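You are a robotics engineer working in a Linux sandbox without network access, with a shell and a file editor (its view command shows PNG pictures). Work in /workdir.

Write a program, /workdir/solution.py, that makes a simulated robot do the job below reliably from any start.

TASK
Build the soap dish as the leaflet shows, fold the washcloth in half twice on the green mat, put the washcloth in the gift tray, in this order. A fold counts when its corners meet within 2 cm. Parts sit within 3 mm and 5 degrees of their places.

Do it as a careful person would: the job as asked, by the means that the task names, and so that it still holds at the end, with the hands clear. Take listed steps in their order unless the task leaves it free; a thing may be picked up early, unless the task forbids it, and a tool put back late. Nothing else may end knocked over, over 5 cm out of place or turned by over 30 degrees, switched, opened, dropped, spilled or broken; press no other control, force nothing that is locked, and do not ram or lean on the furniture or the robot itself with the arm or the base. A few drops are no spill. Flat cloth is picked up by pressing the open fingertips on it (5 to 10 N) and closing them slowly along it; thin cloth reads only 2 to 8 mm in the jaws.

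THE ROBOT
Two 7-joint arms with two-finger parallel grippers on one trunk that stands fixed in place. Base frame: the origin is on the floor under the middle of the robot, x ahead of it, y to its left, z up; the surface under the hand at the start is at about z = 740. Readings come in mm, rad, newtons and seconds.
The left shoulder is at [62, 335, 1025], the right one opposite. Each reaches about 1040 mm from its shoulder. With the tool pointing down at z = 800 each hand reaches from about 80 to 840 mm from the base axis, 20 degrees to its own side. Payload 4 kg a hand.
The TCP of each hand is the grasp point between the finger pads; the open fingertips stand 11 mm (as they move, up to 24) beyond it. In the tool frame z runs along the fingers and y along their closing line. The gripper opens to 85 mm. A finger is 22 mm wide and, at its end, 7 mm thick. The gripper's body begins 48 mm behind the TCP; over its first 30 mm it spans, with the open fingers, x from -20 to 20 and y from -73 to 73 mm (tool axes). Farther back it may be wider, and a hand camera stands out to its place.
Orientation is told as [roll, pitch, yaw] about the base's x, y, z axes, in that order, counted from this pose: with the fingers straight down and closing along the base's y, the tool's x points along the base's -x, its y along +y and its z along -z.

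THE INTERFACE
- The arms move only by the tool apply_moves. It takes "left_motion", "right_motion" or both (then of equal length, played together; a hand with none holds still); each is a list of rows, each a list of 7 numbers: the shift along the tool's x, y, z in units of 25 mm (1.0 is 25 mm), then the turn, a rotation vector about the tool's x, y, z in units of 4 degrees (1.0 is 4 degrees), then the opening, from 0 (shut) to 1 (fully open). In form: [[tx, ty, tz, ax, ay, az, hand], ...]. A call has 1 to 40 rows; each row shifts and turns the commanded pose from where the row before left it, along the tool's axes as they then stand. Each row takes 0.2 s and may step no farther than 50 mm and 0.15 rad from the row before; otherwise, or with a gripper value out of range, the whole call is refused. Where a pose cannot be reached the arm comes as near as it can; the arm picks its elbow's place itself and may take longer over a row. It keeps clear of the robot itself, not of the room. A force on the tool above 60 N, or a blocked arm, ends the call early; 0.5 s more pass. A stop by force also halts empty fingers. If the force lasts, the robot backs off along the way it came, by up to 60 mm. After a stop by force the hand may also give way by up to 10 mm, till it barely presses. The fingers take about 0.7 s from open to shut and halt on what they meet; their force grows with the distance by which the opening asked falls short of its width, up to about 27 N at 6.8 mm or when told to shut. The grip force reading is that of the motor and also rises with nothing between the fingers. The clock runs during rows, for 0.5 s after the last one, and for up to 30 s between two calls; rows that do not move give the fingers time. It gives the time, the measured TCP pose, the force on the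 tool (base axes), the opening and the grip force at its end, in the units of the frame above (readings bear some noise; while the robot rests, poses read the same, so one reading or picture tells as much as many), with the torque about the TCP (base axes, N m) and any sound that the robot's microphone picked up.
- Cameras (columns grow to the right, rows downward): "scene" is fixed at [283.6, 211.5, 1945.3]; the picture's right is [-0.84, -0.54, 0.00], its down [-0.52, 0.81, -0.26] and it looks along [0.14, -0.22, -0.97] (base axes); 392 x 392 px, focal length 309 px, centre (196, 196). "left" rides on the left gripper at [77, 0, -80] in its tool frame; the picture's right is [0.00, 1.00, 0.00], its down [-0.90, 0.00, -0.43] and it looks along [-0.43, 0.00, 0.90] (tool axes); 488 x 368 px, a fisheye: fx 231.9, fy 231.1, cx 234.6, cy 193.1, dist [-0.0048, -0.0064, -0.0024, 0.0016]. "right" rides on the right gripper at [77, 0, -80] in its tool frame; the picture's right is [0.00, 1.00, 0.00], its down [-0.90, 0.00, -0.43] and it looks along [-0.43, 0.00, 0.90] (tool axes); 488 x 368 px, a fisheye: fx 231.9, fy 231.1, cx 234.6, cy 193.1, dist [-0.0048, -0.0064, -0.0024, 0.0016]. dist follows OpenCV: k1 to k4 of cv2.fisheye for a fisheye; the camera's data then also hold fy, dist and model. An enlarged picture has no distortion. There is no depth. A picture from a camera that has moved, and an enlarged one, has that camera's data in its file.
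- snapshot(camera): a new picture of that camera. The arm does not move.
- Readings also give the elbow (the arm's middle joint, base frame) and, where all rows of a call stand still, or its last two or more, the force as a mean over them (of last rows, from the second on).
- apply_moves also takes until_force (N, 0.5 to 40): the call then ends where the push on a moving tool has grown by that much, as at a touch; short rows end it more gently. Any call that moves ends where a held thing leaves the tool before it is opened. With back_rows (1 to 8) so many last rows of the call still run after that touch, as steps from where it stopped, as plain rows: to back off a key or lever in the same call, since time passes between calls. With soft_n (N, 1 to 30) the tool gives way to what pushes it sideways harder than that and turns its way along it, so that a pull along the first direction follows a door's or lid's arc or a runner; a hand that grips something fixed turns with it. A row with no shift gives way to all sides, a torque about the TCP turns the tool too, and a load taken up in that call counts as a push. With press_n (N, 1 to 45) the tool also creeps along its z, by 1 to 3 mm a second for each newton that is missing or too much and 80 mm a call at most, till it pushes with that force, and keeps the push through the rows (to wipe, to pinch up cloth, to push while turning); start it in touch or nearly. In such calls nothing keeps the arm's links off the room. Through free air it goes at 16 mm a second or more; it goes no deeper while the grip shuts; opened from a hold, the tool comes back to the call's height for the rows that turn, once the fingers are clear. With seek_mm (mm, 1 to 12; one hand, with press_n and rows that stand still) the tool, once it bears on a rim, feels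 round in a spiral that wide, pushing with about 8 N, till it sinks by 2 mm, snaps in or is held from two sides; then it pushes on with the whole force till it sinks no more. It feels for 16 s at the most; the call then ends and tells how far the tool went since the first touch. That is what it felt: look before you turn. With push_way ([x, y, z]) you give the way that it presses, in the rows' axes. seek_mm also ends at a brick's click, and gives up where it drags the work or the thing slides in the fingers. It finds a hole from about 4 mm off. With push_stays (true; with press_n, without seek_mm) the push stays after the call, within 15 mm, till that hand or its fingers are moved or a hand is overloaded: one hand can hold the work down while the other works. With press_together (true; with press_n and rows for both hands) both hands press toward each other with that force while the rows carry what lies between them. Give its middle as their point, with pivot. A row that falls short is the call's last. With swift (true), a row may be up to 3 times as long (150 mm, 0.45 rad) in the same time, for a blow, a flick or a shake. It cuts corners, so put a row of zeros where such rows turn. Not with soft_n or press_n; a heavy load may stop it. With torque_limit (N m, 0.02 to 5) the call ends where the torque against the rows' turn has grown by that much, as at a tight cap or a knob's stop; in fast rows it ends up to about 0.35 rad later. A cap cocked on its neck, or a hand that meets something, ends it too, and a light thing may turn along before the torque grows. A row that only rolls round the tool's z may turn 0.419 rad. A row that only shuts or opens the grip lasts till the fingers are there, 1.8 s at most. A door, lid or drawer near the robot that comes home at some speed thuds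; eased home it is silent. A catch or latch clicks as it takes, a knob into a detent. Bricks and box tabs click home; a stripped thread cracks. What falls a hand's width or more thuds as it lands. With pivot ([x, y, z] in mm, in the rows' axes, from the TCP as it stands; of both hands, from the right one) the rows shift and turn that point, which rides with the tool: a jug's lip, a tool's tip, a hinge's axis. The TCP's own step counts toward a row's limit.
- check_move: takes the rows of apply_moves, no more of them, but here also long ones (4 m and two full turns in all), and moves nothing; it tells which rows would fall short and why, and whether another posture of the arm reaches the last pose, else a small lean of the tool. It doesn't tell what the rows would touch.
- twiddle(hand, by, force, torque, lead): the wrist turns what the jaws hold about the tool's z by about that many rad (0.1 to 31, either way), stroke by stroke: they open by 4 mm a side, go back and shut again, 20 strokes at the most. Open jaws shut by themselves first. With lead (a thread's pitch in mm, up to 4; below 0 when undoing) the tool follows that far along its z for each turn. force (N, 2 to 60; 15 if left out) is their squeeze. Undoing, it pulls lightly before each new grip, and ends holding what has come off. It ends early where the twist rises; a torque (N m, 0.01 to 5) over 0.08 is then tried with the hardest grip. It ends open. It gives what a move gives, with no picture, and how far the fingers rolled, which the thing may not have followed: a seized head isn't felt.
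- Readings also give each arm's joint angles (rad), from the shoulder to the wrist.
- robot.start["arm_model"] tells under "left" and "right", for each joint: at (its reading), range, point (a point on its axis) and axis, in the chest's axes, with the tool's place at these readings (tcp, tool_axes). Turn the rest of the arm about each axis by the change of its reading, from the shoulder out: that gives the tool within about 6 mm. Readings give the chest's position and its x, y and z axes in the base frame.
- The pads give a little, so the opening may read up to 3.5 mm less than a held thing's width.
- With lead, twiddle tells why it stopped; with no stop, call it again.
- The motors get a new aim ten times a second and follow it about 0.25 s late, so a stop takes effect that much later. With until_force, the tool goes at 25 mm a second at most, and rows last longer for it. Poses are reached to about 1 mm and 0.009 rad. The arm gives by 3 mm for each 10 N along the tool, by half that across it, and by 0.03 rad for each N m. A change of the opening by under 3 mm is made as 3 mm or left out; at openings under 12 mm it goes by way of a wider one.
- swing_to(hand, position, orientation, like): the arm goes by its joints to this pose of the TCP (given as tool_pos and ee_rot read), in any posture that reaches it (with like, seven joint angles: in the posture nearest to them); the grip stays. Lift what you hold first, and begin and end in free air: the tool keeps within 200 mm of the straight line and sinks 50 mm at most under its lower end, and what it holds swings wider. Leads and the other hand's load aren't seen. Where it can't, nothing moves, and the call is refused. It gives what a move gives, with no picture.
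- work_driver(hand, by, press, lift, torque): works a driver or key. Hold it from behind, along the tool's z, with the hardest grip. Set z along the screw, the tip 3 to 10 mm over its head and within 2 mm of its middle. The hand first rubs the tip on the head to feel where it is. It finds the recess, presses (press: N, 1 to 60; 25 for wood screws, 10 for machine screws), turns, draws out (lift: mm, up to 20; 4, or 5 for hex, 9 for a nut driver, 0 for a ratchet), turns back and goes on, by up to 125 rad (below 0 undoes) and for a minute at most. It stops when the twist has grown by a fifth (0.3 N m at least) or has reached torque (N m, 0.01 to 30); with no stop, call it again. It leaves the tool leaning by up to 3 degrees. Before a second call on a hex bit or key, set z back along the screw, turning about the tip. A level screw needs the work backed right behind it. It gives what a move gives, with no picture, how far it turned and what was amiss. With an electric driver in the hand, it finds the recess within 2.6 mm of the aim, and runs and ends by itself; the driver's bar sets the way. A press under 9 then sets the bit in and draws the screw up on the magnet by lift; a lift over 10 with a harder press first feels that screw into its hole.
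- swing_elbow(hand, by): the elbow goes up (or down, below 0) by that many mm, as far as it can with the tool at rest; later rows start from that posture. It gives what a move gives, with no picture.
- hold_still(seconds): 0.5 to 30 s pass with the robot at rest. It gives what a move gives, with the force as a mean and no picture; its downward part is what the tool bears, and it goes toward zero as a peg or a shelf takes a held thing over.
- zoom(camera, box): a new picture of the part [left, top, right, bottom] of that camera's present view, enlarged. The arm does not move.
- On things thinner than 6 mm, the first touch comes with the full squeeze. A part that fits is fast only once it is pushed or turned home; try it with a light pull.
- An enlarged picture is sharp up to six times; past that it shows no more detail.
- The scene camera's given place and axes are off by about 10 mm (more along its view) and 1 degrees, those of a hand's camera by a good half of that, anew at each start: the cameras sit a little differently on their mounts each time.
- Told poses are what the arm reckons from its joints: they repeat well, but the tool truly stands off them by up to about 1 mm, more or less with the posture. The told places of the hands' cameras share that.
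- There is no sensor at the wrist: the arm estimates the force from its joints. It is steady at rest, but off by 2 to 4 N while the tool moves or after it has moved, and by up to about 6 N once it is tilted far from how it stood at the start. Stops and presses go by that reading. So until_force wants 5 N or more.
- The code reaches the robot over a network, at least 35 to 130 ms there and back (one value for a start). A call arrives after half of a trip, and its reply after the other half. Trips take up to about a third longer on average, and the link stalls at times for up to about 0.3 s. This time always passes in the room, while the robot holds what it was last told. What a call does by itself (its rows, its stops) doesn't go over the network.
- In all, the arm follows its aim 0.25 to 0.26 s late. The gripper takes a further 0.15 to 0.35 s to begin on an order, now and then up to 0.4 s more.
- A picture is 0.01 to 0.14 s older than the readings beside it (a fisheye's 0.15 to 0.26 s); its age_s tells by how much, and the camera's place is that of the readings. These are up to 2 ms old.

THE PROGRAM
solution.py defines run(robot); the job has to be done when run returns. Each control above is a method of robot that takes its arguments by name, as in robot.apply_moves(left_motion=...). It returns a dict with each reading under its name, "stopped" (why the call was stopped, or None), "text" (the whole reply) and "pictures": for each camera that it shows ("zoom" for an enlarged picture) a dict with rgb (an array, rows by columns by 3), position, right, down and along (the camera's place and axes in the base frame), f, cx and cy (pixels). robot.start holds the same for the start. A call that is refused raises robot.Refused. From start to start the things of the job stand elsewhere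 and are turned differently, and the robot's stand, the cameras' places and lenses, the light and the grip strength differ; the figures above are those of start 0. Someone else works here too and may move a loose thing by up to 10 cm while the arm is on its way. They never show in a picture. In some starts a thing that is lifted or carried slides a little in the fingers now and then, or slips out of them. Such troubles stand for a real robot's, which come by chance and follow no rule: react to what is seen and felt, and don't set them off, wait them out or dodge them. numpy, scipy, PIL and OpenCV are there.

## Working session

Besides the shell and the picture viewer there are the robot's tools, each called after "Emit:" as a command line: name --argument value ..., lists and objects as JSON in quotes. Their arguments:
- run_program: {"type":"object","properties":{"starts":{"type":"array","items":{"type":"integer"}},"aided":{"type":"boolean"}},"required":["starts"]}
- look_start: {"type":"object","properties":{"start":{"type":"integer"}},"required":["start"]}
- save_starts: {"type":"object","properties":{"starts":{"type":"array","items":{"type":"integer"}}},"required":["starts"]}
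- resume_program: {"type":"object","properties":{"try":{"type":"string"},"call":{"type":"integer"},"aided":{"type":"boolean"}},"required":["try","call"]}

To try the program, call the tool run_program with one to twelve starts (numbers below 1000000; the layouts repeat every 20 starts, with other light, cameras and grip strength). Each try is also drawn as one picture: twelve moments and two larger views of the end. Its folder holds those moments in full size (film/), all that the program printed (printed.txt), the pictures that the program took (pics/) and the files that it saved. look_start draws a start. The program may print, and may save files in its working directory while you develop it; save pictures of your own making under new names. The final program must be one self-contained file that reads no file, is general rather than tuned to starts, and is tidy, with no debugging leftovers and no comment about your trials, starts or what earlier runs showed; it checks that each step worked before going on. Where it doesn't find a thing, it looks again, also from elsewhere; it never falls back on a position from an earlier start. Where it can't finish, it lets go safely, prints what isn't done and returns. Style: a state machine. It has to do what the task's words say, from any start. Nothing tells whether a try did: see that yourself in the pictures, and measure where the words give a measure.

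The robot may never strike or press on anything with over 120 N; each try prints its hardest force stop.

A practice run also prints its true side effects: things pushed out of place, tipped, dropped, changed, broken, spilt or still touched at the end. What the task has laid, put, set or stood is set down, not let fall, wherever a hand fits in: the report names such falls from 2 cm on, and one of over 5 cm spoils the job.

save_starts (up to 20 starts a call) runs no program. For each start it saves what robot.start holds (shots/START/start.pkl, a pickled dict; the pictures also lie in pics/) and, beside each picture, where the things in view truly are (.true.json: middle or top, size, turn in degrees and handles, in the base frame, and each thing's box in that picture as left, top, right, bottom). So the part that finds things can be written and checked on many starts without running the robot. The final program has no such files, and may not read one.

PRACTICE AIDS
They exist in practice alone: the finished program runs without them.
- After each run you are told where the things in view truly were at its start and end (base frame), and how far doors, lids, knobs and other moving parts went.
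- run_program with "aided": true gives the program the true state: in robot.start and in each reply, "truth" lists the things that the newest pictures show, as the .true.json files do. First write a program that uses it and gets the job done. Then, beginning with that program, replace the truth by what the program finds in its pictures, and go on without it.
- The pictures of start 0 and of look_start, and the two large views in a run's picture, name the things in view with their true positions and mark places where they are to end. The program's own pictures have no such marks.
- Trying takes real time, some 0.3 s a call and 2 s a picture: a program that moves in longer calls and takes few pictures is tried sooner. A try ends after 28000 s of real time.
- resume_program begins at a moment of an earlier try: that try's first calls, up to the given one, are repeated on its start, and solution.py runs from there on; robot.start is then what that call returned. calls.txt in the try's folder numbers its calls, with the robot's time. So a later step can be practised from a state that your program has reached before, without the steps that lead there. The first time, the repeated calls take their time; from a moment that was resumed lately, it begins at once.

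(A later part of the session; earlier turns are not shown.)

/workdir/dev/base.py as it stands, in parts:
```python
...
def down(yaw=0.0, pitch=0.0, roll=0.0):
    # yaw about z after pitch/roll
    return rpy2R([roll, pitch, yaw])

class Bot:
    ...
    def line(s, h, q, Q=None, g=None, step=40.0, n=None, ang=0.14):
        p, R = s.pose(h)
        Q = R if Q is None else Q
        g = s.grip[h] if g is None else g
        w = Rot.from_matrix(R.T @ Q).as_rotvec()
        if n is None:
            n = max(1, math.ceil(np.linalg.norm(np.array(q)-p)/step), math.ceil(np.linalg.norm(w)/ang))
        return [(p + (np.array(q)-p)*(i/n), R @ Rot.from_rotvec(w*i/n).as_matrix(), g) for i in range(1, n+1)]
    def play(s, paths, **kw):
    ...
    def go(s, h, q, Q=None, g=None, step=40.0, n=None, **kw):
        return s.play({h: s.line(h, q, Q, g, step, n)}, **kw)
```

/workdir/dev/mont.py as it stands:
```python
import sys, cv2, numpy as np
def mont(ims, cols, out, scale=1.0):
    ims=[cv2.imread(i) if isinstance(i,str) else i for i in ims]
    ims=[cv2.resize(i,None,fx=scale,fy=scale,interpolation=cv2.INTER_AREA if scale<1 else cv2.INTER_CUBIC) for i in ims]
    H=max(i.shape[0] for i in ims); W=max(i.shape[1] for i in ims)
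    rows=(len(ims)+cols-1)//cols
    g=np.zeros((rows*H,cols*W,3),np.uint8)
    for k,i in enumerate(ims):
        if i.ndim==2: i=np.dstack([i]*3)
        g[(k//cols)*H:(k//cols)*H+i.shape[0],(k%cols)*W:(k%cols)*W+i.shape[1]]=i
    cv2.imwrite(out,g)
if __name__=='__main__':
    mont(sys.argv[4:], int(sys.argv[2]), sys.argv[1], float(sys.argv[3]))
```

Emit:
run_program --starts '[0]' --aided true

```text
start 0: the program ran to its end; ended at 12 s after 16 calls; force stops 0; side effects: none; picture: runs/003_start0/film.png
truly, at the start (base frame, mm): soap dish frame middle [432.0, -258.0, 748.0], turned -102.0 degrees; wooden slat middle [583.0, -214.0, 754.0], turned -177.0 degrees; wooden slat middle [585.0, -252.0, 754.0], turned -177.0 degrees; wooden slat middle [587.0, -290.0, 754.0], turned -177.0 degrees; wooden slat middle [589.0, -328.0, 754.0], turned -177.0 degrees; wooden slat middle [591.0, -366.0, 754.0], turned -177.0 degrees; wooden slat middle [592.0, -404.0, 754.0], turned -177.0 degrees; violet soap bar middle [681.0, -305.0, 757.0], turned -87.0 degrees; washcloth middle [547.0, 248.0, 758.0], its own corners [[599.0, 202.0, 743.0], [500.0, 245.0, 743.0], [451.0, 346.0, 752.0], [683.0, 275.0, 745.0]], 44% lying open; green mat top [734.0, -80.0, 740.0], turned 90.0 degrees; gift tray top [634.0, -307.0, 745.0], turned -87.0 degrees; gift tray middle [634.0, -307.0, 752.0], turned -87.0 degrees; wing nut middle [661.0, -650.0, 758.0], turned -180.0 degrees
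truly, at the end (base frame, mm): soap dish frame middle [432.0, -258.0, 748.0], turned -102.0 degrees; wooden slat middle [583.0, -214.0, 754.0], turned -177.0 degrees; wooden slat middle [585.0, -252.0, 754.0], turned -177.0 degrees; wooden slat middle [587.0, -290.0, 754.0], turned -177.0 degrees; wooden slat middle [589.0, -328.0, 754.0], turned -177.0 degrees; wooden slat middle [591.0, -366.0, 754.0], turned -177.0 degrees; wooden slat middle [592.0, -404.0, 754.0], turned -177.0 degrees; violet soap bar middle [681.0, -305.0, 757.0], turned -87.0 degrees; washcloth middle [547.0, 248.0, 758.0], its own corners [[599.0, 202.0, 743.0], [500.0, 245.0, 743.0], [451.0, 346.0, 752.0], [683.0, 275.0, 745.0]], 44% lying open; green mat top [734.0, -80.0, 740.0], turned 90.0 degrees; gift tray top [634.0, -307.0, 745.0], turned -87.0 degrees; gift tray middle [634.0, -307.0, 752.0], turned -87.0 degrees
t: 9.9
left_tool_pos: [501.3, 200.4, 999.1]
left_ee_rot: [-0.004, 0.0, 0.0]
left_contact_force: [0.2, -0.2, -0.5]
left_torque: [0.01, -0.06, 0.12]
left_width: 85.1
left_gripper_force: 0.1
left_joint angles: [-0.017, 0.44, -0.449, 1.497, 0.192, 1.248, 2.686]
left_elbow: [235.9, 338.9, 1407.1]
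right_tool_pos: [468.0, -265.2, 794.0]
right_ee_rot: [0.0, 0.448, -0.214]
right_contact_force: [0.9, -1.8, 0.0]
right_torque: [0.2, 0.28, -0.12]
right_width: 85.1
right_gripper_force: 0.1
right_joint angles: [0.557, 1.038, 0.923, 1.525, -0.749, 1.471, -2.803]
right_elbow: [374.1, -143.7, 1234.2]
right joints allow a turn about the tool's z of: [0.524, -6.283]
chest position: [0.1, -0.1, 1024.9]
chest axes: [[1.0, 0.0, -0.0002], [0.0, 1.0, 0.0001], [0.0002, -0.0001, 1.0]]
```

```bash
cd /workdir; P=runs/003_start0/pics; ls $P/*.png; python3 dev/mont.py v/a.png 3 1 $(ls $P/*.png | grep -v 000_)
```

```text
runs/003_start0/pics/000_left.png
runs/003_start0/pics/000_right.png
runs/003_start0/pics/000_scene.png
runs/003_start0/pics/003_left.png
runs/003_start0/pics/004_zoom.png
runs/003_start0/pics/005_zoom.png
runs/003_start0/pics/006_zoom.png
runs/003_start0/pics/007_zoom.png
runs/003_start0/pics/008_zoom.png
runs/003_start0/pics/012_right.png
runs/003_start0/pics/013_zoom.png
runs/003_start0/pics/014_zoom.png
runs/003_start0/pics/015_zoom.png
runs/003_start0/pics/017_zoom.png
```

View /workdir/v/a.png

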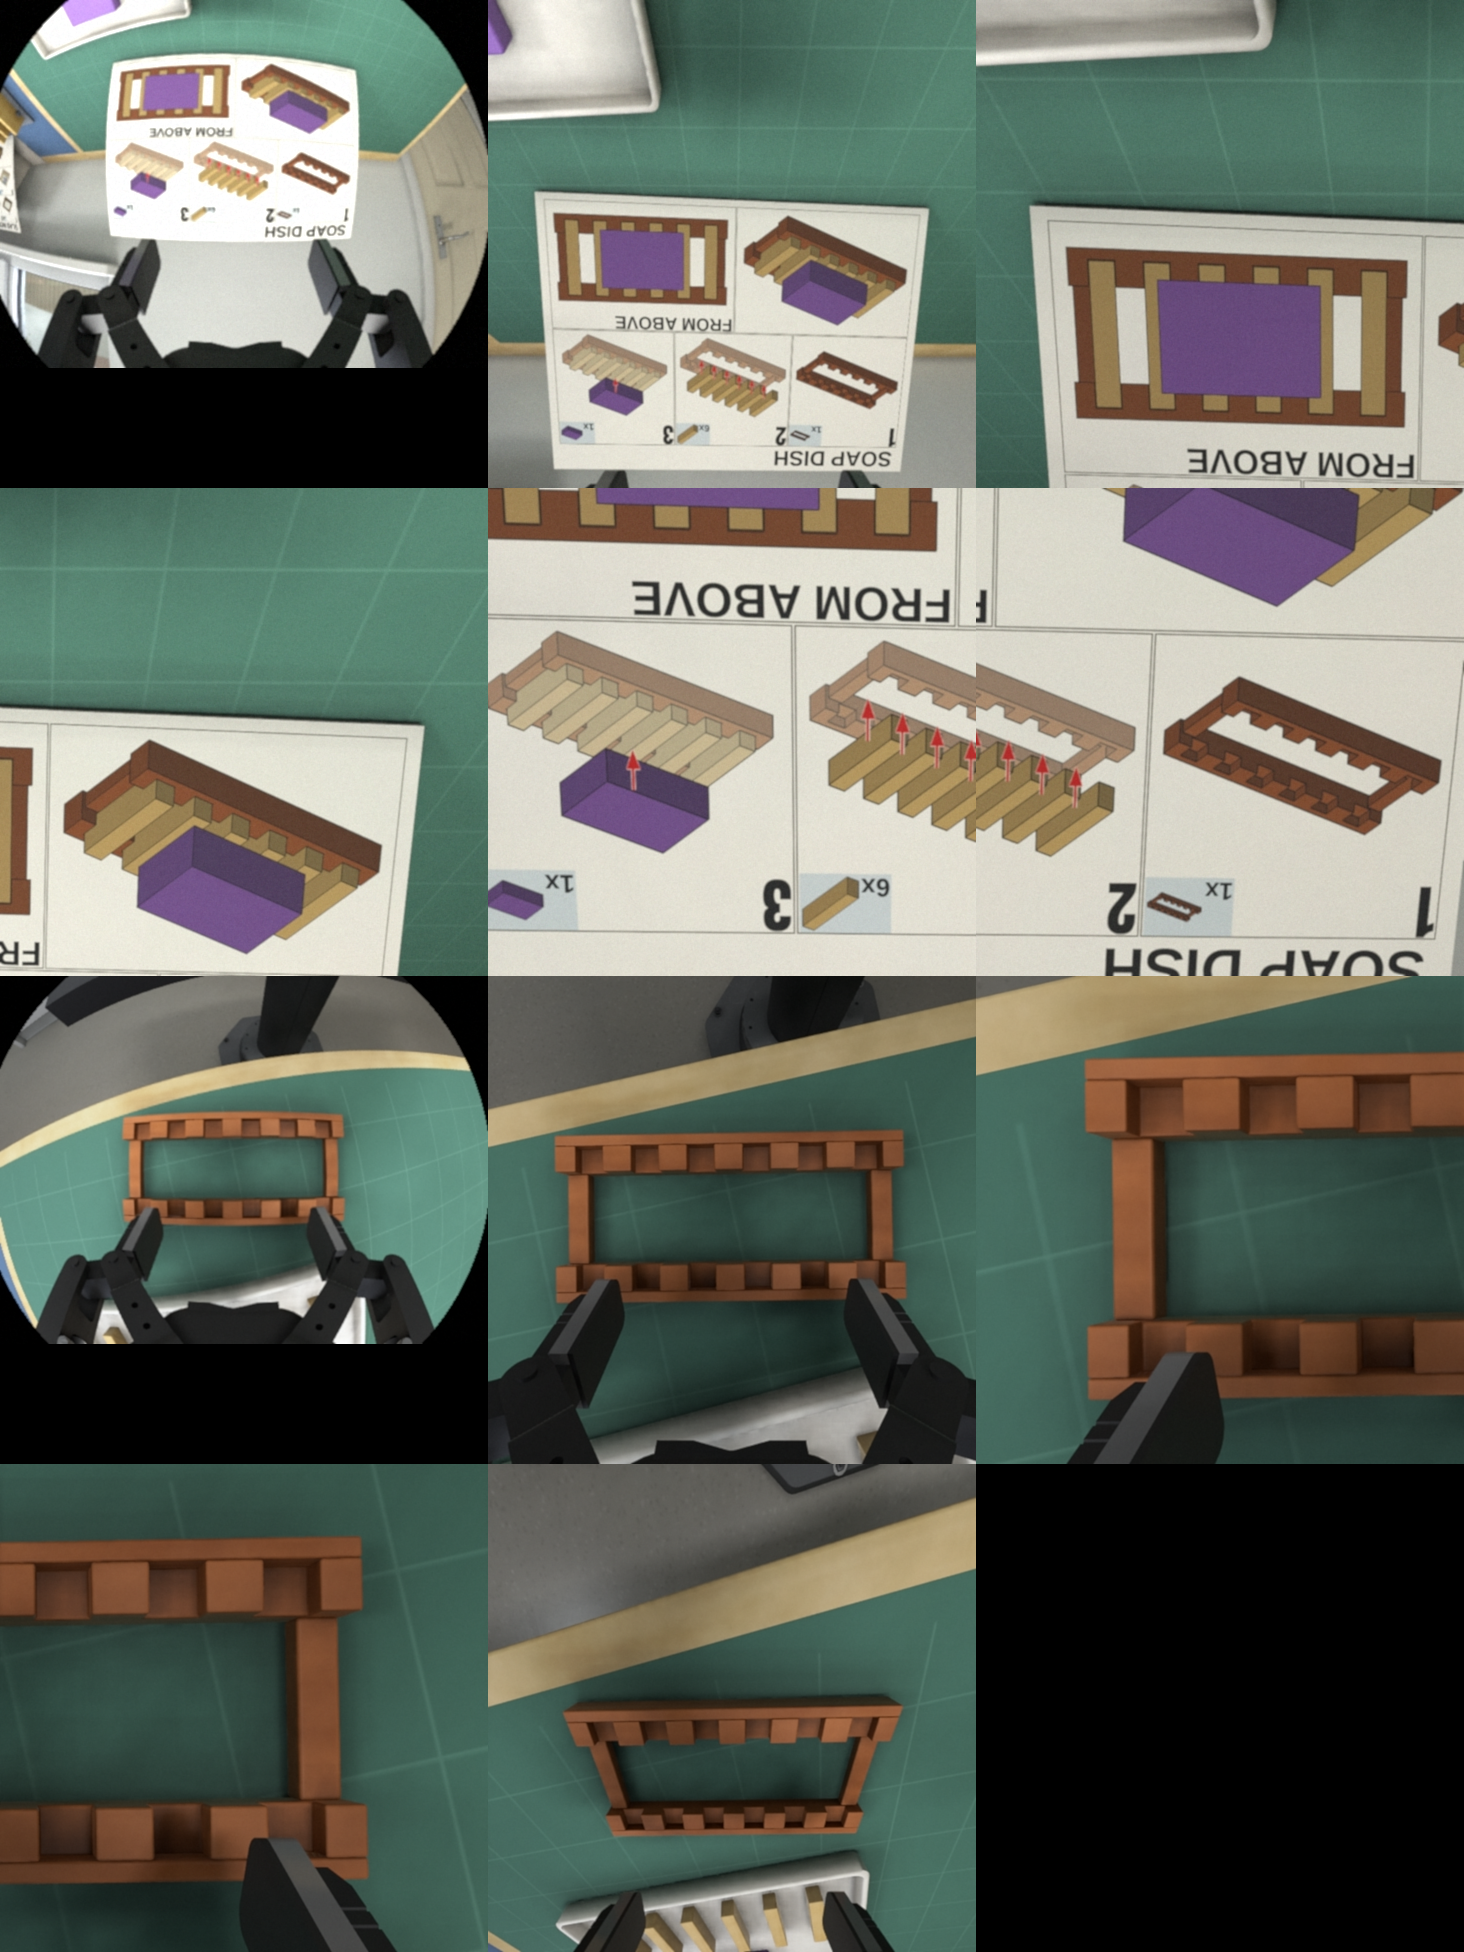

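```bash
cd /workdir; cat >> dev/base.py <<'EOF'
def cloth(r):
    for t in r.get('truth', []):
        if t['name']=='washcloth': return t
def short(r,h):
    return f"t={r['t']} {h} pos={r[h+'_tool_pos']} rot={r[h+'_ee_rot']} F={r[h+'_contact_force']} w={r[h+'_width']} gf={r[h+'_gripper_force']} stop={r['stopped']}"
def scene_zoom(robot, p, half=250):
    c = robot.start['pictures']['scene'] if 'scene' in robot.start.get('pictures',{}) else robot.snapshot(camera='scene')['pictures']['scene']
    d = np.array(p)-c['position']; z = d@c['along']
    u = c['cx']+c['f']*(d@c['right'])/z; v = c['cy']+c['f']*(d@c['down'])/z
    s = c['f']*half/z
    return robot.zoom(camera='scene', box=[max(0,u-s),max(0,v-s),min(392,u+s),min(392,v+s)])
def look_at(b, h, eye, target, yaw=None):
    # put the camera of hand h at eye looking at target
    eye=np.array(eye,float); d=np.array(target,float)-eye
    yaw = math.atan2(d[1],d[0]) if yaw is None else yaw
    tilt = math.atan2(math.hypot(d[0],d[1]), -d[2])
    Q = down(yaw, 0.4446 - tilt + 0.15)
    return eye - Q@np.array([77,0,-80.]), Q
EOF
cat > dev/e1.py <<'EOF'
def run(robot):
    import time
    b = Bot(robot)
    c = cloth(robot.start); C=np.array(c['own_corners'])
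    k=C[3]; inw=np.array([-0.95,-0.3]); inw/=np.linalg.norm(inw)
    g=k[:2]+inw*22
    yaw=math.atan2(inw[1],inw[0])-math.pi/2
    yaw=(yaw+math.pi/2)%math.pi-math.pi/2
    print('yaw',yaw)
    Q=down(yaw)
    pr,Qr=look_at(b,'right',[480,-20,900],[660,270,790])
    r=b.play({'left': b.line('left',[*g,830],Q,0.45), 'right': b.line('right',[520,-200,950],down(0.5))}); print(short(r,'left'))
    r=b.go('right',pr,Qr); print(short(r,'right'))
    robot.zoom(camera='left', box=[135,110,335,310])
    r=b.go('left',[*g,775],Q); print(short(r,'left'))
    r=b.go('left',[*g,752],Q,n=8,until_force=6); print(short(r,'left')); print(r['text'])
    Z=[160,80,310,230]
    robot.zoom(camera='right', box=Z)
    t0=time.time()
    r=robot.apply_moves(left_motion=[[0,0,0,0,0,0,x] for x in list(np.linspace(0.42,0,10))+[0,0]], press_n=7); b.last=r; b.grip['left']=0
    print(short(r,'left'), time.time()-t0); print(r['text'])
    robot.zoom(camera='right', box=Z)
    robot.zoom(camera='left', box=[135,150,335,350])
    r=b.go('left',[*g,830],Q,step=15); print(short(r,'left'), time.time()-t0)
    r=robot.zoom(camera='right', box=Z); print(cloth(r))
    r=b.go('left',[600,270,1000],Q,step=20); print(short(r,'left'), time.time()-t0)
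    r=robot.zoom(camera='right', box=[94,50,374,330]); print(cloth(r))
    r=b.go('left',[600,270,1130],Q,step=20); print(short(r,'left'), time.time()-t0)
    r=robot.snapshot(camera='right'); print(cloth(r))
    r=robot.snapshot(camera='left')
    r=robot.hold_still(seconds=1);print(short(r,'left'))
    r=scene_zoom(robot,[600,270,950]); print(cloth(r))
EOF
cat dev/base.py dev/e1.py > solution.py
```

```text
(no output)
```

Emit:
run_program --starts '[0]' --aided true

```text
start 0: the program ran to its end; ended at 16 s after 18 calls; force stops 0; side effects: none; picture: runs/004_start0/film.png
truly, at the start (base frame, mm): soap dish frame middle [432.0, -258.0, 748.0], turned -102.0 degrees; wooden slat middle [583.0, -214.0, 754.0], turned -177.0 degrees; wooden slat middle [585.0, -252.0, 754.0], turned -177.0 degrees; wooden slat middle [587.0, -290.0, 754.0], turned -177.0 degrees; wooden slat middle [589.0, -328.0, 754.0], turned -177.0 degrees; wooden slat middle [591.0, -366.0, 754.0], turned -177.0 degrees; wooden slat middle [592.0, -404.0, 754.0], turned -177.0 degrees; violet soap bar middle [681.0, -305.0, 757.0], turned -87.0 degrees; washcloth middle [547.0, 248.0, 758.0], its own corners [[599.0, 202.0, 743.0], [500.0, 245.0, 743.0], [451.0, 346.0, 752.0], [683.0, 275.0, 745.0]], 44% lying open; green mat top [734.0, -80.0, 740.0], turned 90.0 degrees; gift tray top [634.0, -307.0, 745.0], turned -87.0 degrees; gift tray middle [634.0, -307.0, 752.0], turned -87.0 degrees; wing nut middle [661.0, -650.0, 758.0], turned -180.0 degrees
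truly, at the end (base frame, mm): soap dish frame middle [432.0, -258.0, 748.0], turned -102.0 degrees; wooden slat middle [583.0, -214.0, 754.0], turned -177.0 degrees; wooden slat middle [585.0, -252.0, 754.0], turned -177.0 degrees; wooden slat middle [587.0, -290.0, 754.0], turned -177.0 degrees; wooden slat middle [589.0, -328.0, 754.0], turned -177.0 degrees; wooden slat middle [591.0, -366.0, 754.0], turned -177.0 degrees; wooden slat middle [592.0, -404.0, 754.0], turned -177.0 degrees; violet soap bar middle [681.0, -305.0, 757.0], turned -87.0 degrees; washcloth middle [547.0, 248.0, 758.0], its own corners [[599.0, 202.0, 743.0], [500.0, 245.0, 743.0], [451.0, 346.0, 752.0], [683.0, 275.0, 745.0]], 44% lying open; green mat top [734.0, -80.0, 740.0], turned 90.0 degrees; gift tray top [634.0, -307.0, 745.0], turned -87.0 degrees; leaflet middle [915.0, -109.0, 873.0], turned -92.0 degrees; gift tray middle [634.0, -307.0, 752.0], turned -87.0 degrees
ft_ee_rot: [-0.002, -0.002, -0.972]
left_contact_force: [1.1, -0.2, 2.2]
left_mean force: [0.06, -0.66, 1.51]
left_torque: [0.17, 0.14, 0.18]
left_width: 0.0
left_gripper_force: 22.5
left_joint angles: [-0.318, 1.522, -1.932, 1.372, 1.593, 1.934, 3.056]
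left_elbow: [455.1, 474.9, 1050.9]
right_tool_pos: [537.4, 73.6, 885.2]
right_ee_rot: [-0.002, -0.667, 1.019]
right_contact_force: [0.3, -0.9, 0.8]
right_mean force: [0.25, -0.94, 0.82]
right_torque: [-0.02, -0.07, 0.39]
right_width: 85.1
right_gripper_force: 0.0
right_joint angles: [0.688, 0.618, 0.178, 1.827, -1.388, 0.375, -1.447]
right_elbow: [253.0, -178.9, 1366.9]
left joints allow a turn about the tool's z of: [0.0, -6.109]
chest position: [0.0, -0.0, 1024.9]
chest axes: [[1.0, 0.0, 0.0], [0.0, 1.0, 0.0], [0.0, 0.0, 1.0]]
t=12.0 left pos=[597.1, 219.6, 858.5] rot=[-0.002, -0.002, -0.974] F=[0.9, 1.7, 0.0] w=0.0 gf=21.2 stop=None 5.710285425186157
{'name': 'washcloth', 'centre': [547.0, 248.0, 758.0], 'corners': [[446.0, 218.0, 762.0], [621.0, 180.0, 749.0], [683.0, 275.0, 745.0], [451.0, 346.0, 752.0]], 'top_z': 797.0, 'own_corners': [[599.0, 202.0, 743.0], [500.0, 245.0, 743.0], [451.0, 346.0, 752.0], [683.0, 275.0, 745.0]], 'lies_open': 0.44}
t=12.8 left pos=[596.6, 220.8, 860.0] rot=[-0.002, -0.002, -0.974] F=[2.2, 0.1, -0.3] w=0.0 gf=21.8 stop=None 7.345987796783447
{'name': 'washcloth', 'centre': [547.0, 248.0, 758.0], 'corners': [[446.0, 218.0, 762.0], [621.0, 180.0, 749.0], [683.0, 275.0, 745.0], [451.0, 346.0, 752.0]], 'top_z': 797.0, 'own_corners': [[599.0, 202.0, 743.0], [500.0, 245.0, 743.0], [451.0, 346.0, 752.0], [683.0, 275.0, 745.0]], 'lies_open': 0.44}
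t=13.8 left pos=[595.5, 222.6, 869.9] rot=[-0.002, -0.002, -0.974] F=[-0.2, -0.4, 0.3] w=0.0 gf=21.9 stop=None 9.410351037979126
{'name': 'washcloth', 'centre': [547.0, 248.0, 758.0], 'corners': [[446.0, 218.0, 762.0], [621.0, 180.0, 749.0], [683.0, 275.0, 745.0], [451.0, 346.0, 752.0]], 'top_z': 797.0, 'own_corners': [[599.0, 202.0, 743.0], [500.0, 245.0, 743.0], [451.0, 346.0, 752.0], [683.0, 275.0, 745.0]], 'lies_open': 0.44}
t=15.6 left pos=[595.6, 222.8, 870.0] rot=[-0.002, -0.002, -0.972] F=[-0.2, 0.1, -0.1] w=0.0 gf=21.9 stop=None
{'name': 'washcloth', 'centre': [547.0, 248.0, 758.0], 'corners': [[446.0, 218.0, 762.0], [621.0, 180.0, 749.0], [683.0, 275.0, 745.0], [451.0, 346.0, 752.0]], 'top_z': 797.0, 'own_corners': [[599.0, 202.0, 743.0], [500.0, 245.0, 743.0], [451.0, 346.0, 752.0], [683.0, 275.0, 745.0]], 'lies_open': 0.44}
```

```bash
cd /workdir; grep -v "^left_\|^right_\|^chest\|^{'name" runs/004_start0/printed.txt | cut -c1-400
```

```text
yaw -1.2649174553900444
t=3.7 left pos=[596.6, 217.6, 879.5] rot=[-0.002, 0.0, -0.974] F=[0.2, 1.3, 0.0] w=38.0 gf=0.1 stop=None
t=6.0 right pos=[537.8, 73.3, 885.5] rot=[-0.005, -0.665, 1.019] F=[0.3, -1.1, 1.3] w=85.1 gf=0.2 stop=None
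t=6.8 left pos=[596.7, 218.8, 878.6] rot=[-0.002, 0.0, -0.974] F=[1.1, 0.9, 0.4] w=38.0 gf=0.1 stop=None
t=7.6 left pos=[596.2, 219.8, 876.3] rot=[-0.002, 0.0, -0.974] F=[0.7, -1.0, 1.0] w=38.0 gf=0.1 stop=None
t: 7.6
left hand out of reach, approached as far as the arm can: row 1 (row 1: joint 7 at its end (1 is at the shoulder); short by 17.0 mm and 0.035 rad)
left joints allow a turn about the tool's z of: [0.0, -6.109]
t=11.0 left pos=[597.2, 220.0, 859.7] rot=[-0.002, -0.002, -0.972] F=[1.1, -0.2, 2.2] w=0.0 gf=22.5 stop=None 2.626957416534424
t: 11.0
left joints allow a turn about the tool's z of: [0.0, -6.109]
t=12.0 left pos=[597.1, 219.6, 858.5] rot=[-0.002, -0.002, -0.974] F=[0.9, 1.7, 0.0] w=0.0 gf=21.2 stop=None 5.710285425186157
t=12.8 left pos=[596.6, 220.8, 860.0] rot=[-0.002, -0.002, -0.974] F=[2.2, 0.1, -0.3] w=0.0 gf=21.8 stop=None 7.345987796783447
t=13.8 left pos=[595.5, 222.6, 869.9] rot=[-0.002, -0.002, -0.974] F=[-0.2, -0.4, 0.3] w=0.0 gf=21.9 stop=None 9.410351037979126
t=15.6 left pos=[595.6, 222.8, 870.0] rot=[-0.002, -0.002, -0.972] F=[-0.2, 0.1, -0.1] w=0.0 gf=21.9 stop=None
```

```bash
cd /workdir; cat > dev/base.py <<'EOF'
import math, time
import numpy as np
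import cv2
from scipy.spatial.transform import Rotation as Rot

R0 = np.diag([-1.0, 1.0, -1.0])
PI = math.pi
def rpy2R(rpy):
    return Rot.from_euler('xyz', rpy).as_matrix() @ R0
def P(x, y, z, yaw=0.0, pitch=0.0, roll=0.0):
    return np.array([x, y, z, roll, pitch, yaw], float)
def fit_yaw(yaw, near, period=PI, lo=-0.2, hi=5.3):
    c = [yaw + k*period for k in range(-8, 9)]
    c = [a for a in c if lo <= a <= hi] or c
    return min(c, key=lambda a: abs(a-near))

class Bot:
    def __init__(s, robot):
        s.r = robot
        s.last = robot.start
        s.grip = {h: min(1.0, s.last[h+'_width']/85.0) for h in ('left','right')}
    def pose(s, h):
        r = list(s.last[h+'_ee_rot'])
        if r[2] < -0.75: r[2] += 2*PI
        return np.array(list(s.last[h+'_tool_pos'])+r, float)
    def rows(s, h, path):
        a = s.pose(h); p, R = a[:3], rpy2R(a[3:])
        out = []
        for (b, g) in path:
            Q = rpy2R(b[3:])
            d = R.T @ (b[:3] - p) / 25.0
            w = Rot.from_matrix(R.T @ Q).as_rotvec() / math.radians(4)
            out.append([*map(float, d), *map(float, w), float(g)])
            p, R = b[:3], Q
        return out
    def line(s, h, b, g=None, step=40.0, n=None, ang=0.135, a=None):
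        a = s.pose(h) if a is None else a
        g = s.grip[h] if g is None else g
        if n is None:
            n = max(1, math.ceil(np.linalg.norm(b[:3]-a[:3])/step), math.ceil(np.linalg.norm(b[3:]-a[3:])*1.1/ang))
        return [(a + (b-a)*(i/n), g) for i in range(1, n+1)]
    def play(s, paths, **kw):
        n = max(len(v) for v in paths.values())
        for a in range(0, n, 40):
            args = {}
            for h, path in paths.items():
                path = path + [path[-1]]*(n-len(path))
                args[h+'_motion'] = s.rows(h, path[a:a+40])
                s.grip[h] = path[min(n, a+40)-1][1]
            s.last = s.r.apply_moves(**args, **kw)
            for l in s.last['text'].split('\n'):
                if 'reach' in l or 'heard' in l or 'sound' in l or 'left the' in l: print('  !!', l)
            if s.last['stopped']: break
        return s.last
    def go(s, h, b, g=None, step=40.0, n=None, **kw):
        return s.play({h: s.line(h, b, g, step, n)}, **kw)
    def both(s, bl, br, gl=None, gr=None, step=40.0, **kw):
        n = max(len(s.line('left', bl, gl, step)), len(s.line('right', br, gr, step)))
        return s.play({'left': s.line('left', bl, gl, n=n), 'right': s.line('right', br, gr, n=n)}, **kw)
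    def hand(s, h, gs, **kw):
        s.last = s.r.apply_moves(**{h+'_motion': [[0,0,0,0,0,0,float(g)] for g in gs]}, **kw)
        s.grip[h] = float(gs[-1])
        return s.last
def cloth(r):
    for t in r.get('truth', []):
        if t['name']=='washcloth': return t
def pc(r, tag=''):
    c = cloth(r)
    if c: print('  cloth', tag, np.array(c['own_corners']).astype(int).tolist(), 'open', c['lies_open'], 'top', c['top_z'])
def short(r,h):
    return f"t={r['t']} {h} pos={r[h+'_tool_pos']} rot={r[h+'_ee_rot']} F={r[h+'_contact_force']} w={r[h+'_width']} gf={r[h+'_gripper_force']} stop={r['stopped']}"
_SC=[]
def scene_zoom(robot, p, half=250):
    if not _SC: _SC.append(robot.start['pictures']['scene'] if 'scene' in robot.start.get('pictures',{}) else robot.snapshot(camera='scene')['pictures']['scene'])
    c=_SC[0]
    d = np.array(p)-c['position']; z = d@c['along']
    u = c['cx']+c['f']*(d@c['right'])/z; v = c['cy']+c['f']*(d@c['down'])/z
    s = c['f']*half/z
    return robot.zoom(camera='scene', box=[max(0,u-s),max(0,v-s),min(392,u+s),min(392,v+s)])
def look_at(eye, target, yaw=None):
    eye=np.array(eye,float); d=np.array(target,float)-eye
    yaw = math.atan2(d[1],d[0]) if yaw is None else yaw
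    if yaw < -0.75: yaw += 2*PI
    tilt = math.atan2(math.hypot(d[0],d[1]), -d[2])
    pitch = 0.4446 - tilt - 0.15
    Q = rpy2R([0,pitch,yaw])
    return P(*(eye - Q@np.array([77,0,-80.])), yaw, pitch)
EOF
cat > dev/e1.py <<'EOF'
def run(robot):
    b = Bot(robot)
    c = cloth(robot.start); C=np.array(c['own_corners'])
    k=C[3]; inw=np.array([-0.95,-0.3]); inw/=np.linalg.norm(inw)
    g=k[:2]+inw*22
    yaw=fit_yaw(math.atan2(inw[1],inw[0])-PI/2, 2)
    print('yaw',yaw)
    pr=look_at([470,-20,900],[660,270,790])
    r=b.both(P(*g,850,yaw), P(520,-200,950,0.5), 0.45); print(short(r,'left'))
    r=b.go('right',pr); print(short(r,'right'))
    robot.zoom(camera='left', box=[135,110,335,310])
    r=b.go('left',P(*g,775,yaw)); print(short(r,'left'))
    r=b.go('left',P(*g,752,yaw),n=8,until_force=6); print(short(r,'left'))
    Z=[160,80,310,230]
    robot.zoom(camera='right', box=Z)
    t0=time.time()
    r=b.hand('left', list(np.linspace(0.42,0,10))+[0,0], press_n=7)
    print(short(r,'left'), time.time()-t0)
    robot.zoom(camera='right', box=Z)
    robot.zoom(camera='left', box=[135,150,335,350])
    r=b.go('left',P(*g,830,yaw),step=15); print(short(r,'left'), time.time()-t0)
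    r=robot.zoom(camera='right', box=Z); pc(r)
    r=b.go('left',P(600,270,1000,yaw),step=20); print(short(r,'left'), time.time()-t0)
    r=robot.zoom(camera='right', box=[94,50,374,330]); pc(r)
    r=b.go('left',P(600,270,1130,yaw),step=20); print(short(r,'left'), time.time()-t0)
    r=robot.snapshot(camera='right'); pc(r)
    r=robot.snapshot(camera='left')
    r=robot.hold_still(seconds=1);print(short(r,'left'))
    r=scene_zoom(robot,[600,270,950]); pc(r)
EOF
cat dev/base.py dev/e1.py > solution.py
```

```text
(no output)
```

Emit:
run_program --starts '[0]' --aided true

```text
start 0: the program ran to its end; ended at 24 s after 18 calls; force stops 0; side effects: face cloth is still touched; picture: runs/005_start0/film.png
truly, at the start (base frame, mm): soap dish frame middle [432.0, -258.0, 748.0], turned -102.0 degrees; wooden slat middle [583.0, -214.0, 754.0], turned -177.0 degrees; wooden slat middle [585.0, -252.0, 754.0], turned -177.0 degrees; wooden slat middle [587.0, -290.0, 754.0], turned -177.0 degrees; wooden slat middle [589.0, -328.0, 754.0], turned -177.0 degrees; wooden slat middle [591.0, -366.0, 754.0], turned -177.0 degrees; wooden slat middle [592.0, -404.0, 754.0], turned -177.0 degrees; violet soap bar middle [681.0, -305.0, 757.0], turned -87.0 degrees; washcloth middle [547.0, 248.0, 758.0], its own corners [[599.0, 202.0, 743.0], [500.0, 245.0, 743.0], [451.0, 346.0, 752.0], [683.0, 275.0, 745.0]], 44% lying open; green mat top [734.0, -80.0, 740.0], turned 90.0 degrees; gift tray top [634.0, -307.0, 745.0], turned -87.0 degrees; gift tray middle [634.0, -307.0, 752.0], turned -87.0 degrees; wing nut middle [661.0, -650.0, 758.0], turned -180.0 degrees
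truly, at the end (base frame, mm): soap dish frame middle [432.0, -258.0, 748.0], turned -102.0 degrees; wooden slat middle [583.0, -214.0, 754.0], turned -177.0 degrees; wooden slat middle [585.0, -252.0, 754.0], turned -177.0 degrees; wooden slat middle [587.0, -290.0, 754.0], turned -177.0 degrees; wooden slat middle [589.0, -328.0, 754.0], turned -177.0 degrees; wooden slat middle [591.0, -366.0, 754.0], turned -177.0 degrees; wooden slat middle [592.0, -404.0, 754.0], turned -177.0 degrees; violet soap bar middle [681.0, -305.0, 757.0], turned -87.0 degrees; washcloth middle [601.0, 270.0, 940.0], its own corners [[699.0, 218.0, 911.0], [597.0, 255.0, 774.0], [536.0, 307.0, 894.0], [604.0, 273.0, 1095.0]], 15% lying open; green mat top [734.0, -80.0, 740.0], turned 90.0 degrees; gift tray top [634.0, -307.0, 745.0], turned -87.0 degrees; leaflet middle [915.0, -109.0, 873.0], turned -92.0 degrees; gift tray middle [634.0, -307.0, 752.0], turned -87.0 degrees
yaw 1.8766751981997487
t=4.1 left pos=[662.5, 268.5, 850.4] rot=[-0.002, -0.002, 1.878] F=[0.1, 0.0, -0.3] w=38.0 gf=0.1 stop=None
t=7.1 right pos=[530.7, 72.1, 919.1] rot=[-0.005, -0.969, 0.995] F=[0.8, -1.1, 0.4] w=85.1 gf=0.0 stop=None
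t=8.3 left pos=[662.7, 267.8, 775.2] rot=[0.002, 0.004, 1.876] F=[-1.9, -0.8, 1.0] w=38.0 gf=0.0 stop=None
t=10.2 left pos=[662.2, 267.9, 766.3] rot=[0.004, 0.004, 1.876] F=[-0.2, 0.3, 3.3] w=38.0 gf=0.6 stop=stopped in row 6 (left hand): the force on the tool changed by as much as was asked; the commanded pose now lies on the row's line, as far along as the tool got
t=15.2 left pos=[662.3, 267.6, 767.5] rot=[0.003, 0.005, 1.872] F=[0.1, 0.2, 7.9] w=5.0 gf=17.0 stop=None 11.475924730300903
t=17.0 left pos=[661.2, 268.3, 826.7] rot=[0.0, -0.009, 1.883] F=[0.7, -1.0, -0.8] w=4.3 gf=16.8 stop=None 18.629124879837036
  cloth  [[601, 202, 743], [500, 245, 743], [462, 360, 750], [665, 272, 792]] open 0.44 top 813.0
t=19.6 left pos=[599.4, 271.0, 1000.1] rot=[-0.004, 0.002, 1.875] F=[1.2, 0.0, -2.4] w=4.3 gf=15.9 stop=None 31.774577140808105
  cloth  [[668, 197, 773], [504, 245, 743], [526, 405, 789], [604, 274, 966]] open 0.26 top 986.0
t=21.7 left pos=[599.9, 270.2, 1128.9] rot=[-0.002, 0.0, 1.875] F=[0.7, 0.5, -0.4] w=4.3 gf=16.2 stop=None 38.220948696136475
  cloth  [[694, 224, 908], [597, 251, 773], [536, 300, 893], [604, 273, 1095]] open 0.15 top 1115.0
t=23.4 left pos=[600.2, 270.2, 1129.7] rot=[0.0, 0.0, 1.874] F=[0.5, -0.2, -1.2] w=4.3 gf=16.1 stop=None
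  cloth  [[700, 219, 911], [597, 255, 773], [535, 306, 894], [604, 273, 1095]] open 0.15 top 1116.0
```

```bash
cd /workdir; P=runs/005_start0/pics; python3 dev/mont.py v/a.png 3 1 $(ls $P/*.png | grep -v 000_)
```

```text
(no output)
```

View /workdir/v/a.png

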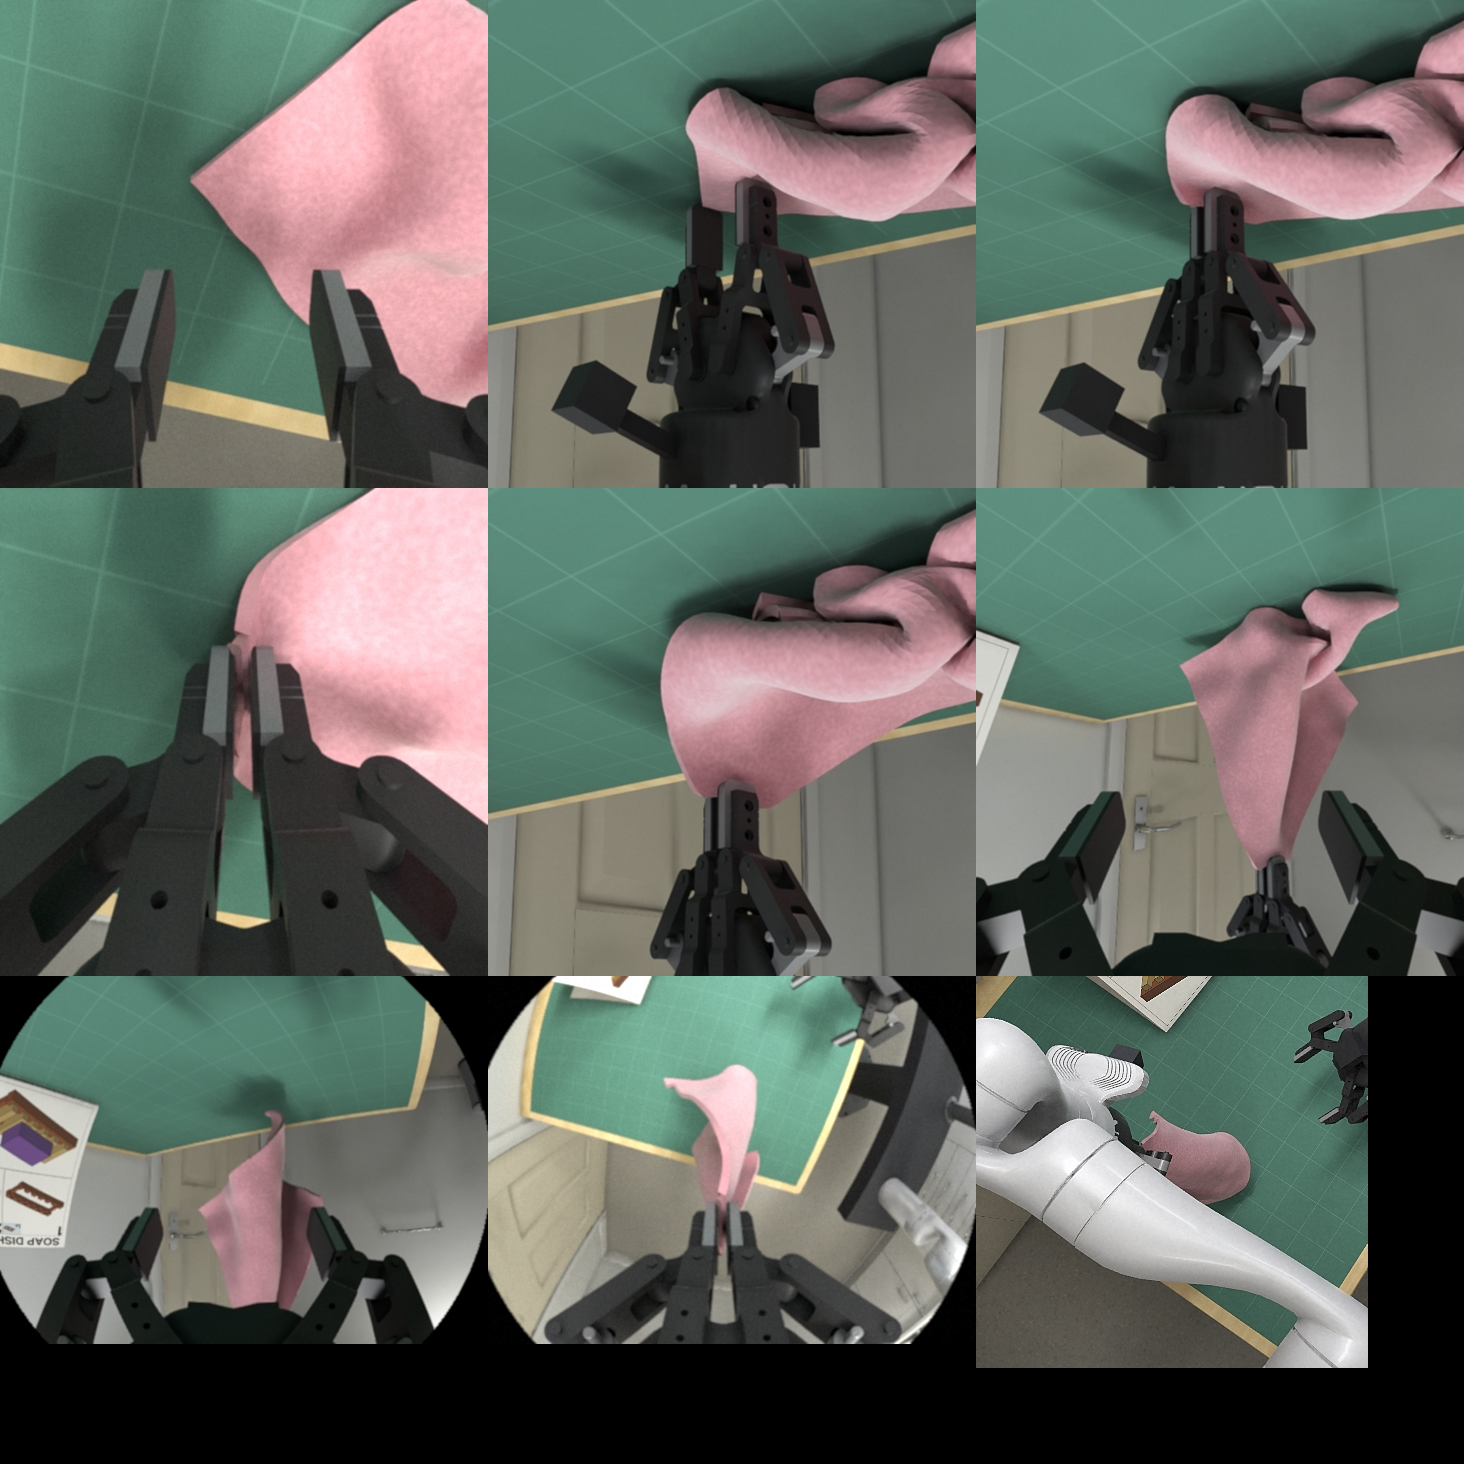

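```bash
cd /workdir; cat >> dev/base.py <<'EOF'
def project(pic, pts):
    d = np.asarray(pts, float) - pic['position']
    x, y, z = d@pic['right'], d@pic['down'], d@pic['along']
    if pic.get('model') == 'fisheye':
        r = np.hypot(x, y) + 1e-9; th = np.arctan2(r, z); k = pic['dist']; t2 = th*th
        td = th*(1+t2*(k[0]+t2*(k[1]+t2*(k[2]+t2*k[3]))))
        return np.stack([pic['cx']+pic['f']*td*x/r, pic['cy']+pic['fy']*td*y/r], -1)
    z = np.maximum(z, 1e-3)
    return np.stack([pic['cx']+pic['f']*x/z, pic['cy']+pic['f']*y/z], -1)
def ortho(pic, c, half, z, res=1.0):
    n = int(2*half/res); a = (np.arange(n)-(n-1)/2)*res
    X, Y = np.meshgrid(c[0]+a, c[1]+a, indexing='ij')
    uv = project(pic, np.stack([X, Y, np.full_like(X, z)], -1)).astype(np.float32) - 0.5
    return cv2.remap(pic['rgb'], uv[...,0], uv[...,1], cv2.INTER_LINEAR), X, Y
def pink(rgb):
    f = rgb.astype(np.float32)+1
    return (f[...,0] > 1.15*f[...,1]) & (f[...,2] > 0.9*f[...,1]) & (f[...,0] > 50) & (f[...,0]>f[...,2])
def top_look(b, h, c, yaw, height=330, half=200, other=None):
    Q = rpy2R([0, 0.25, yaw]); eye = np.array([c[0], c[1], 740+height])
    p = P(*(eye - Q@np.array([77,0,-80.])), yaw, 0.25)
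    if other is None: b.go(h, p)
    elif h=='left': b.both(p, other)
    else: b.both(other, p)
    r = b.r.zoom(camera=h, box=[234-125, 150-125, 234+125, 150+125])
    return r
def inward(pic, k):
    im, X, Y = ortho(pic, k, 50, k[2])
    m = pink(im) & (np.hypot(X-k[0], Y-k[1]) < 45)
    v = np.array([X[m].mean()-k[0], Y[m].mean()-k[1]])
    return v/np.linalg.norm(v)
def save_top(pic, c, name, r=None, half=230):
    im, X, Y = ortho(pic, c, half, 744)
    im = np.ascontiguousarray(im[::-1, ::-1, ::-1])
    t = cloth(r) if r else None
    if t:
        for i,k in enumerate(t['own_corners']):
            q=(int(half-(k[1]-c[1])), int(half-(k[0]-c[0])))
            cv2.circle(im, q, 3, (0,255,255), -1); cv2.putText(im, f'{i}:{k[2]-740:.0f}', (q[0]+4,q[1]-4+12*(i%2)), 0, 0.4, (255,255,0))
    cv2.imwrite(name, im)
def mat(robot):
    return np.array([t for t in robot.start['truth'] if t['name']=='green mat'][0]['top'])
def pinch(b, poses, opening=0.45, press=7, rows=8):
    hs = list(poses)
    def mv(dz, **kw):
        ps = {h: poses[h]+np.array([0,0,dz,0,0,0]) for h in hs}
        if len(hs)==2: return b.both(ps['left'], ps['right'], opening, opening, **kw)
        return b.go(hs[0], ps[hs[0]], opening, **kw)
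    mv(70); mv(8)
    for h in hs:
        b.go(h, poses[h]+np.array([0,0,-10,0,0,0]), n=5, until_force=6)
        r = b.hand(h, list(np.linspace(opening,0,rows+1)[1:])+[0,0], press_n=press)
        print(short(r,h))
EOF
cat > dev/e1.py <<'EOF'
def run(robot):
    t0=time.time()
    b = Bot(robot); M=mat(robot)
    c = cloth(robot.start); C=np.array(c['own_corners'])
    r = top_look(b,'left',c['centre'],0.3, other=P(400,-250,1000,0.8)); pic=r['pictures']['zoom']
    save_top(pic,c['centre'],'top0.png',r)
    k=C[2]; inw=inward(pic,k)
    g=k[:2]+inw*16
    a_in=math.atan2(inw[1],inw[0])
    # drag direction
    dd=np.array([-1,1])/2**.5; a_end=math.atan2(-dd[1],-dd[0])
    turn=(a_end-a_in+PI)%(2*PI)-PI
    yaw=fit_yaw(a_in-PI/2, 2.5-turn/2); yaw2=yaw+turn
    print('yaw',yaw,yaw2, inw)
    pinch(b,{'left':P(*g,768,yaw)})
    W=np.array([M[0]-190,M[1]+230])
    r=b.go('left',P(*W,1110,yaw2),step=35); print(short(r,'left'))
    S=W-dd*130; E=W+dd*170
    r=b.go('left',P(*S,1110,yaw2),step=35)
    r=b.go('left',P(*E,800,yaw2),step=25); print(short(r,'left'))
    r=b.go('left',P(*E,775,yaw2),step=25)
    b.hand('left',[0.5,0.5]);
    r=b.go('left',P(*E,860,yaw2),step=35)
    r = top_look(b,'left',W,fit_yaw(0,yaw2,PI/2)); pic=r['pictures']['zoom']; pc(r)
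    save_top(pic,W,'top1.png',r)
    print('real',time.time()-t0)
EOF
cat dev/base.py dev/e1.py > solution.py
```

```text
(no output)
```

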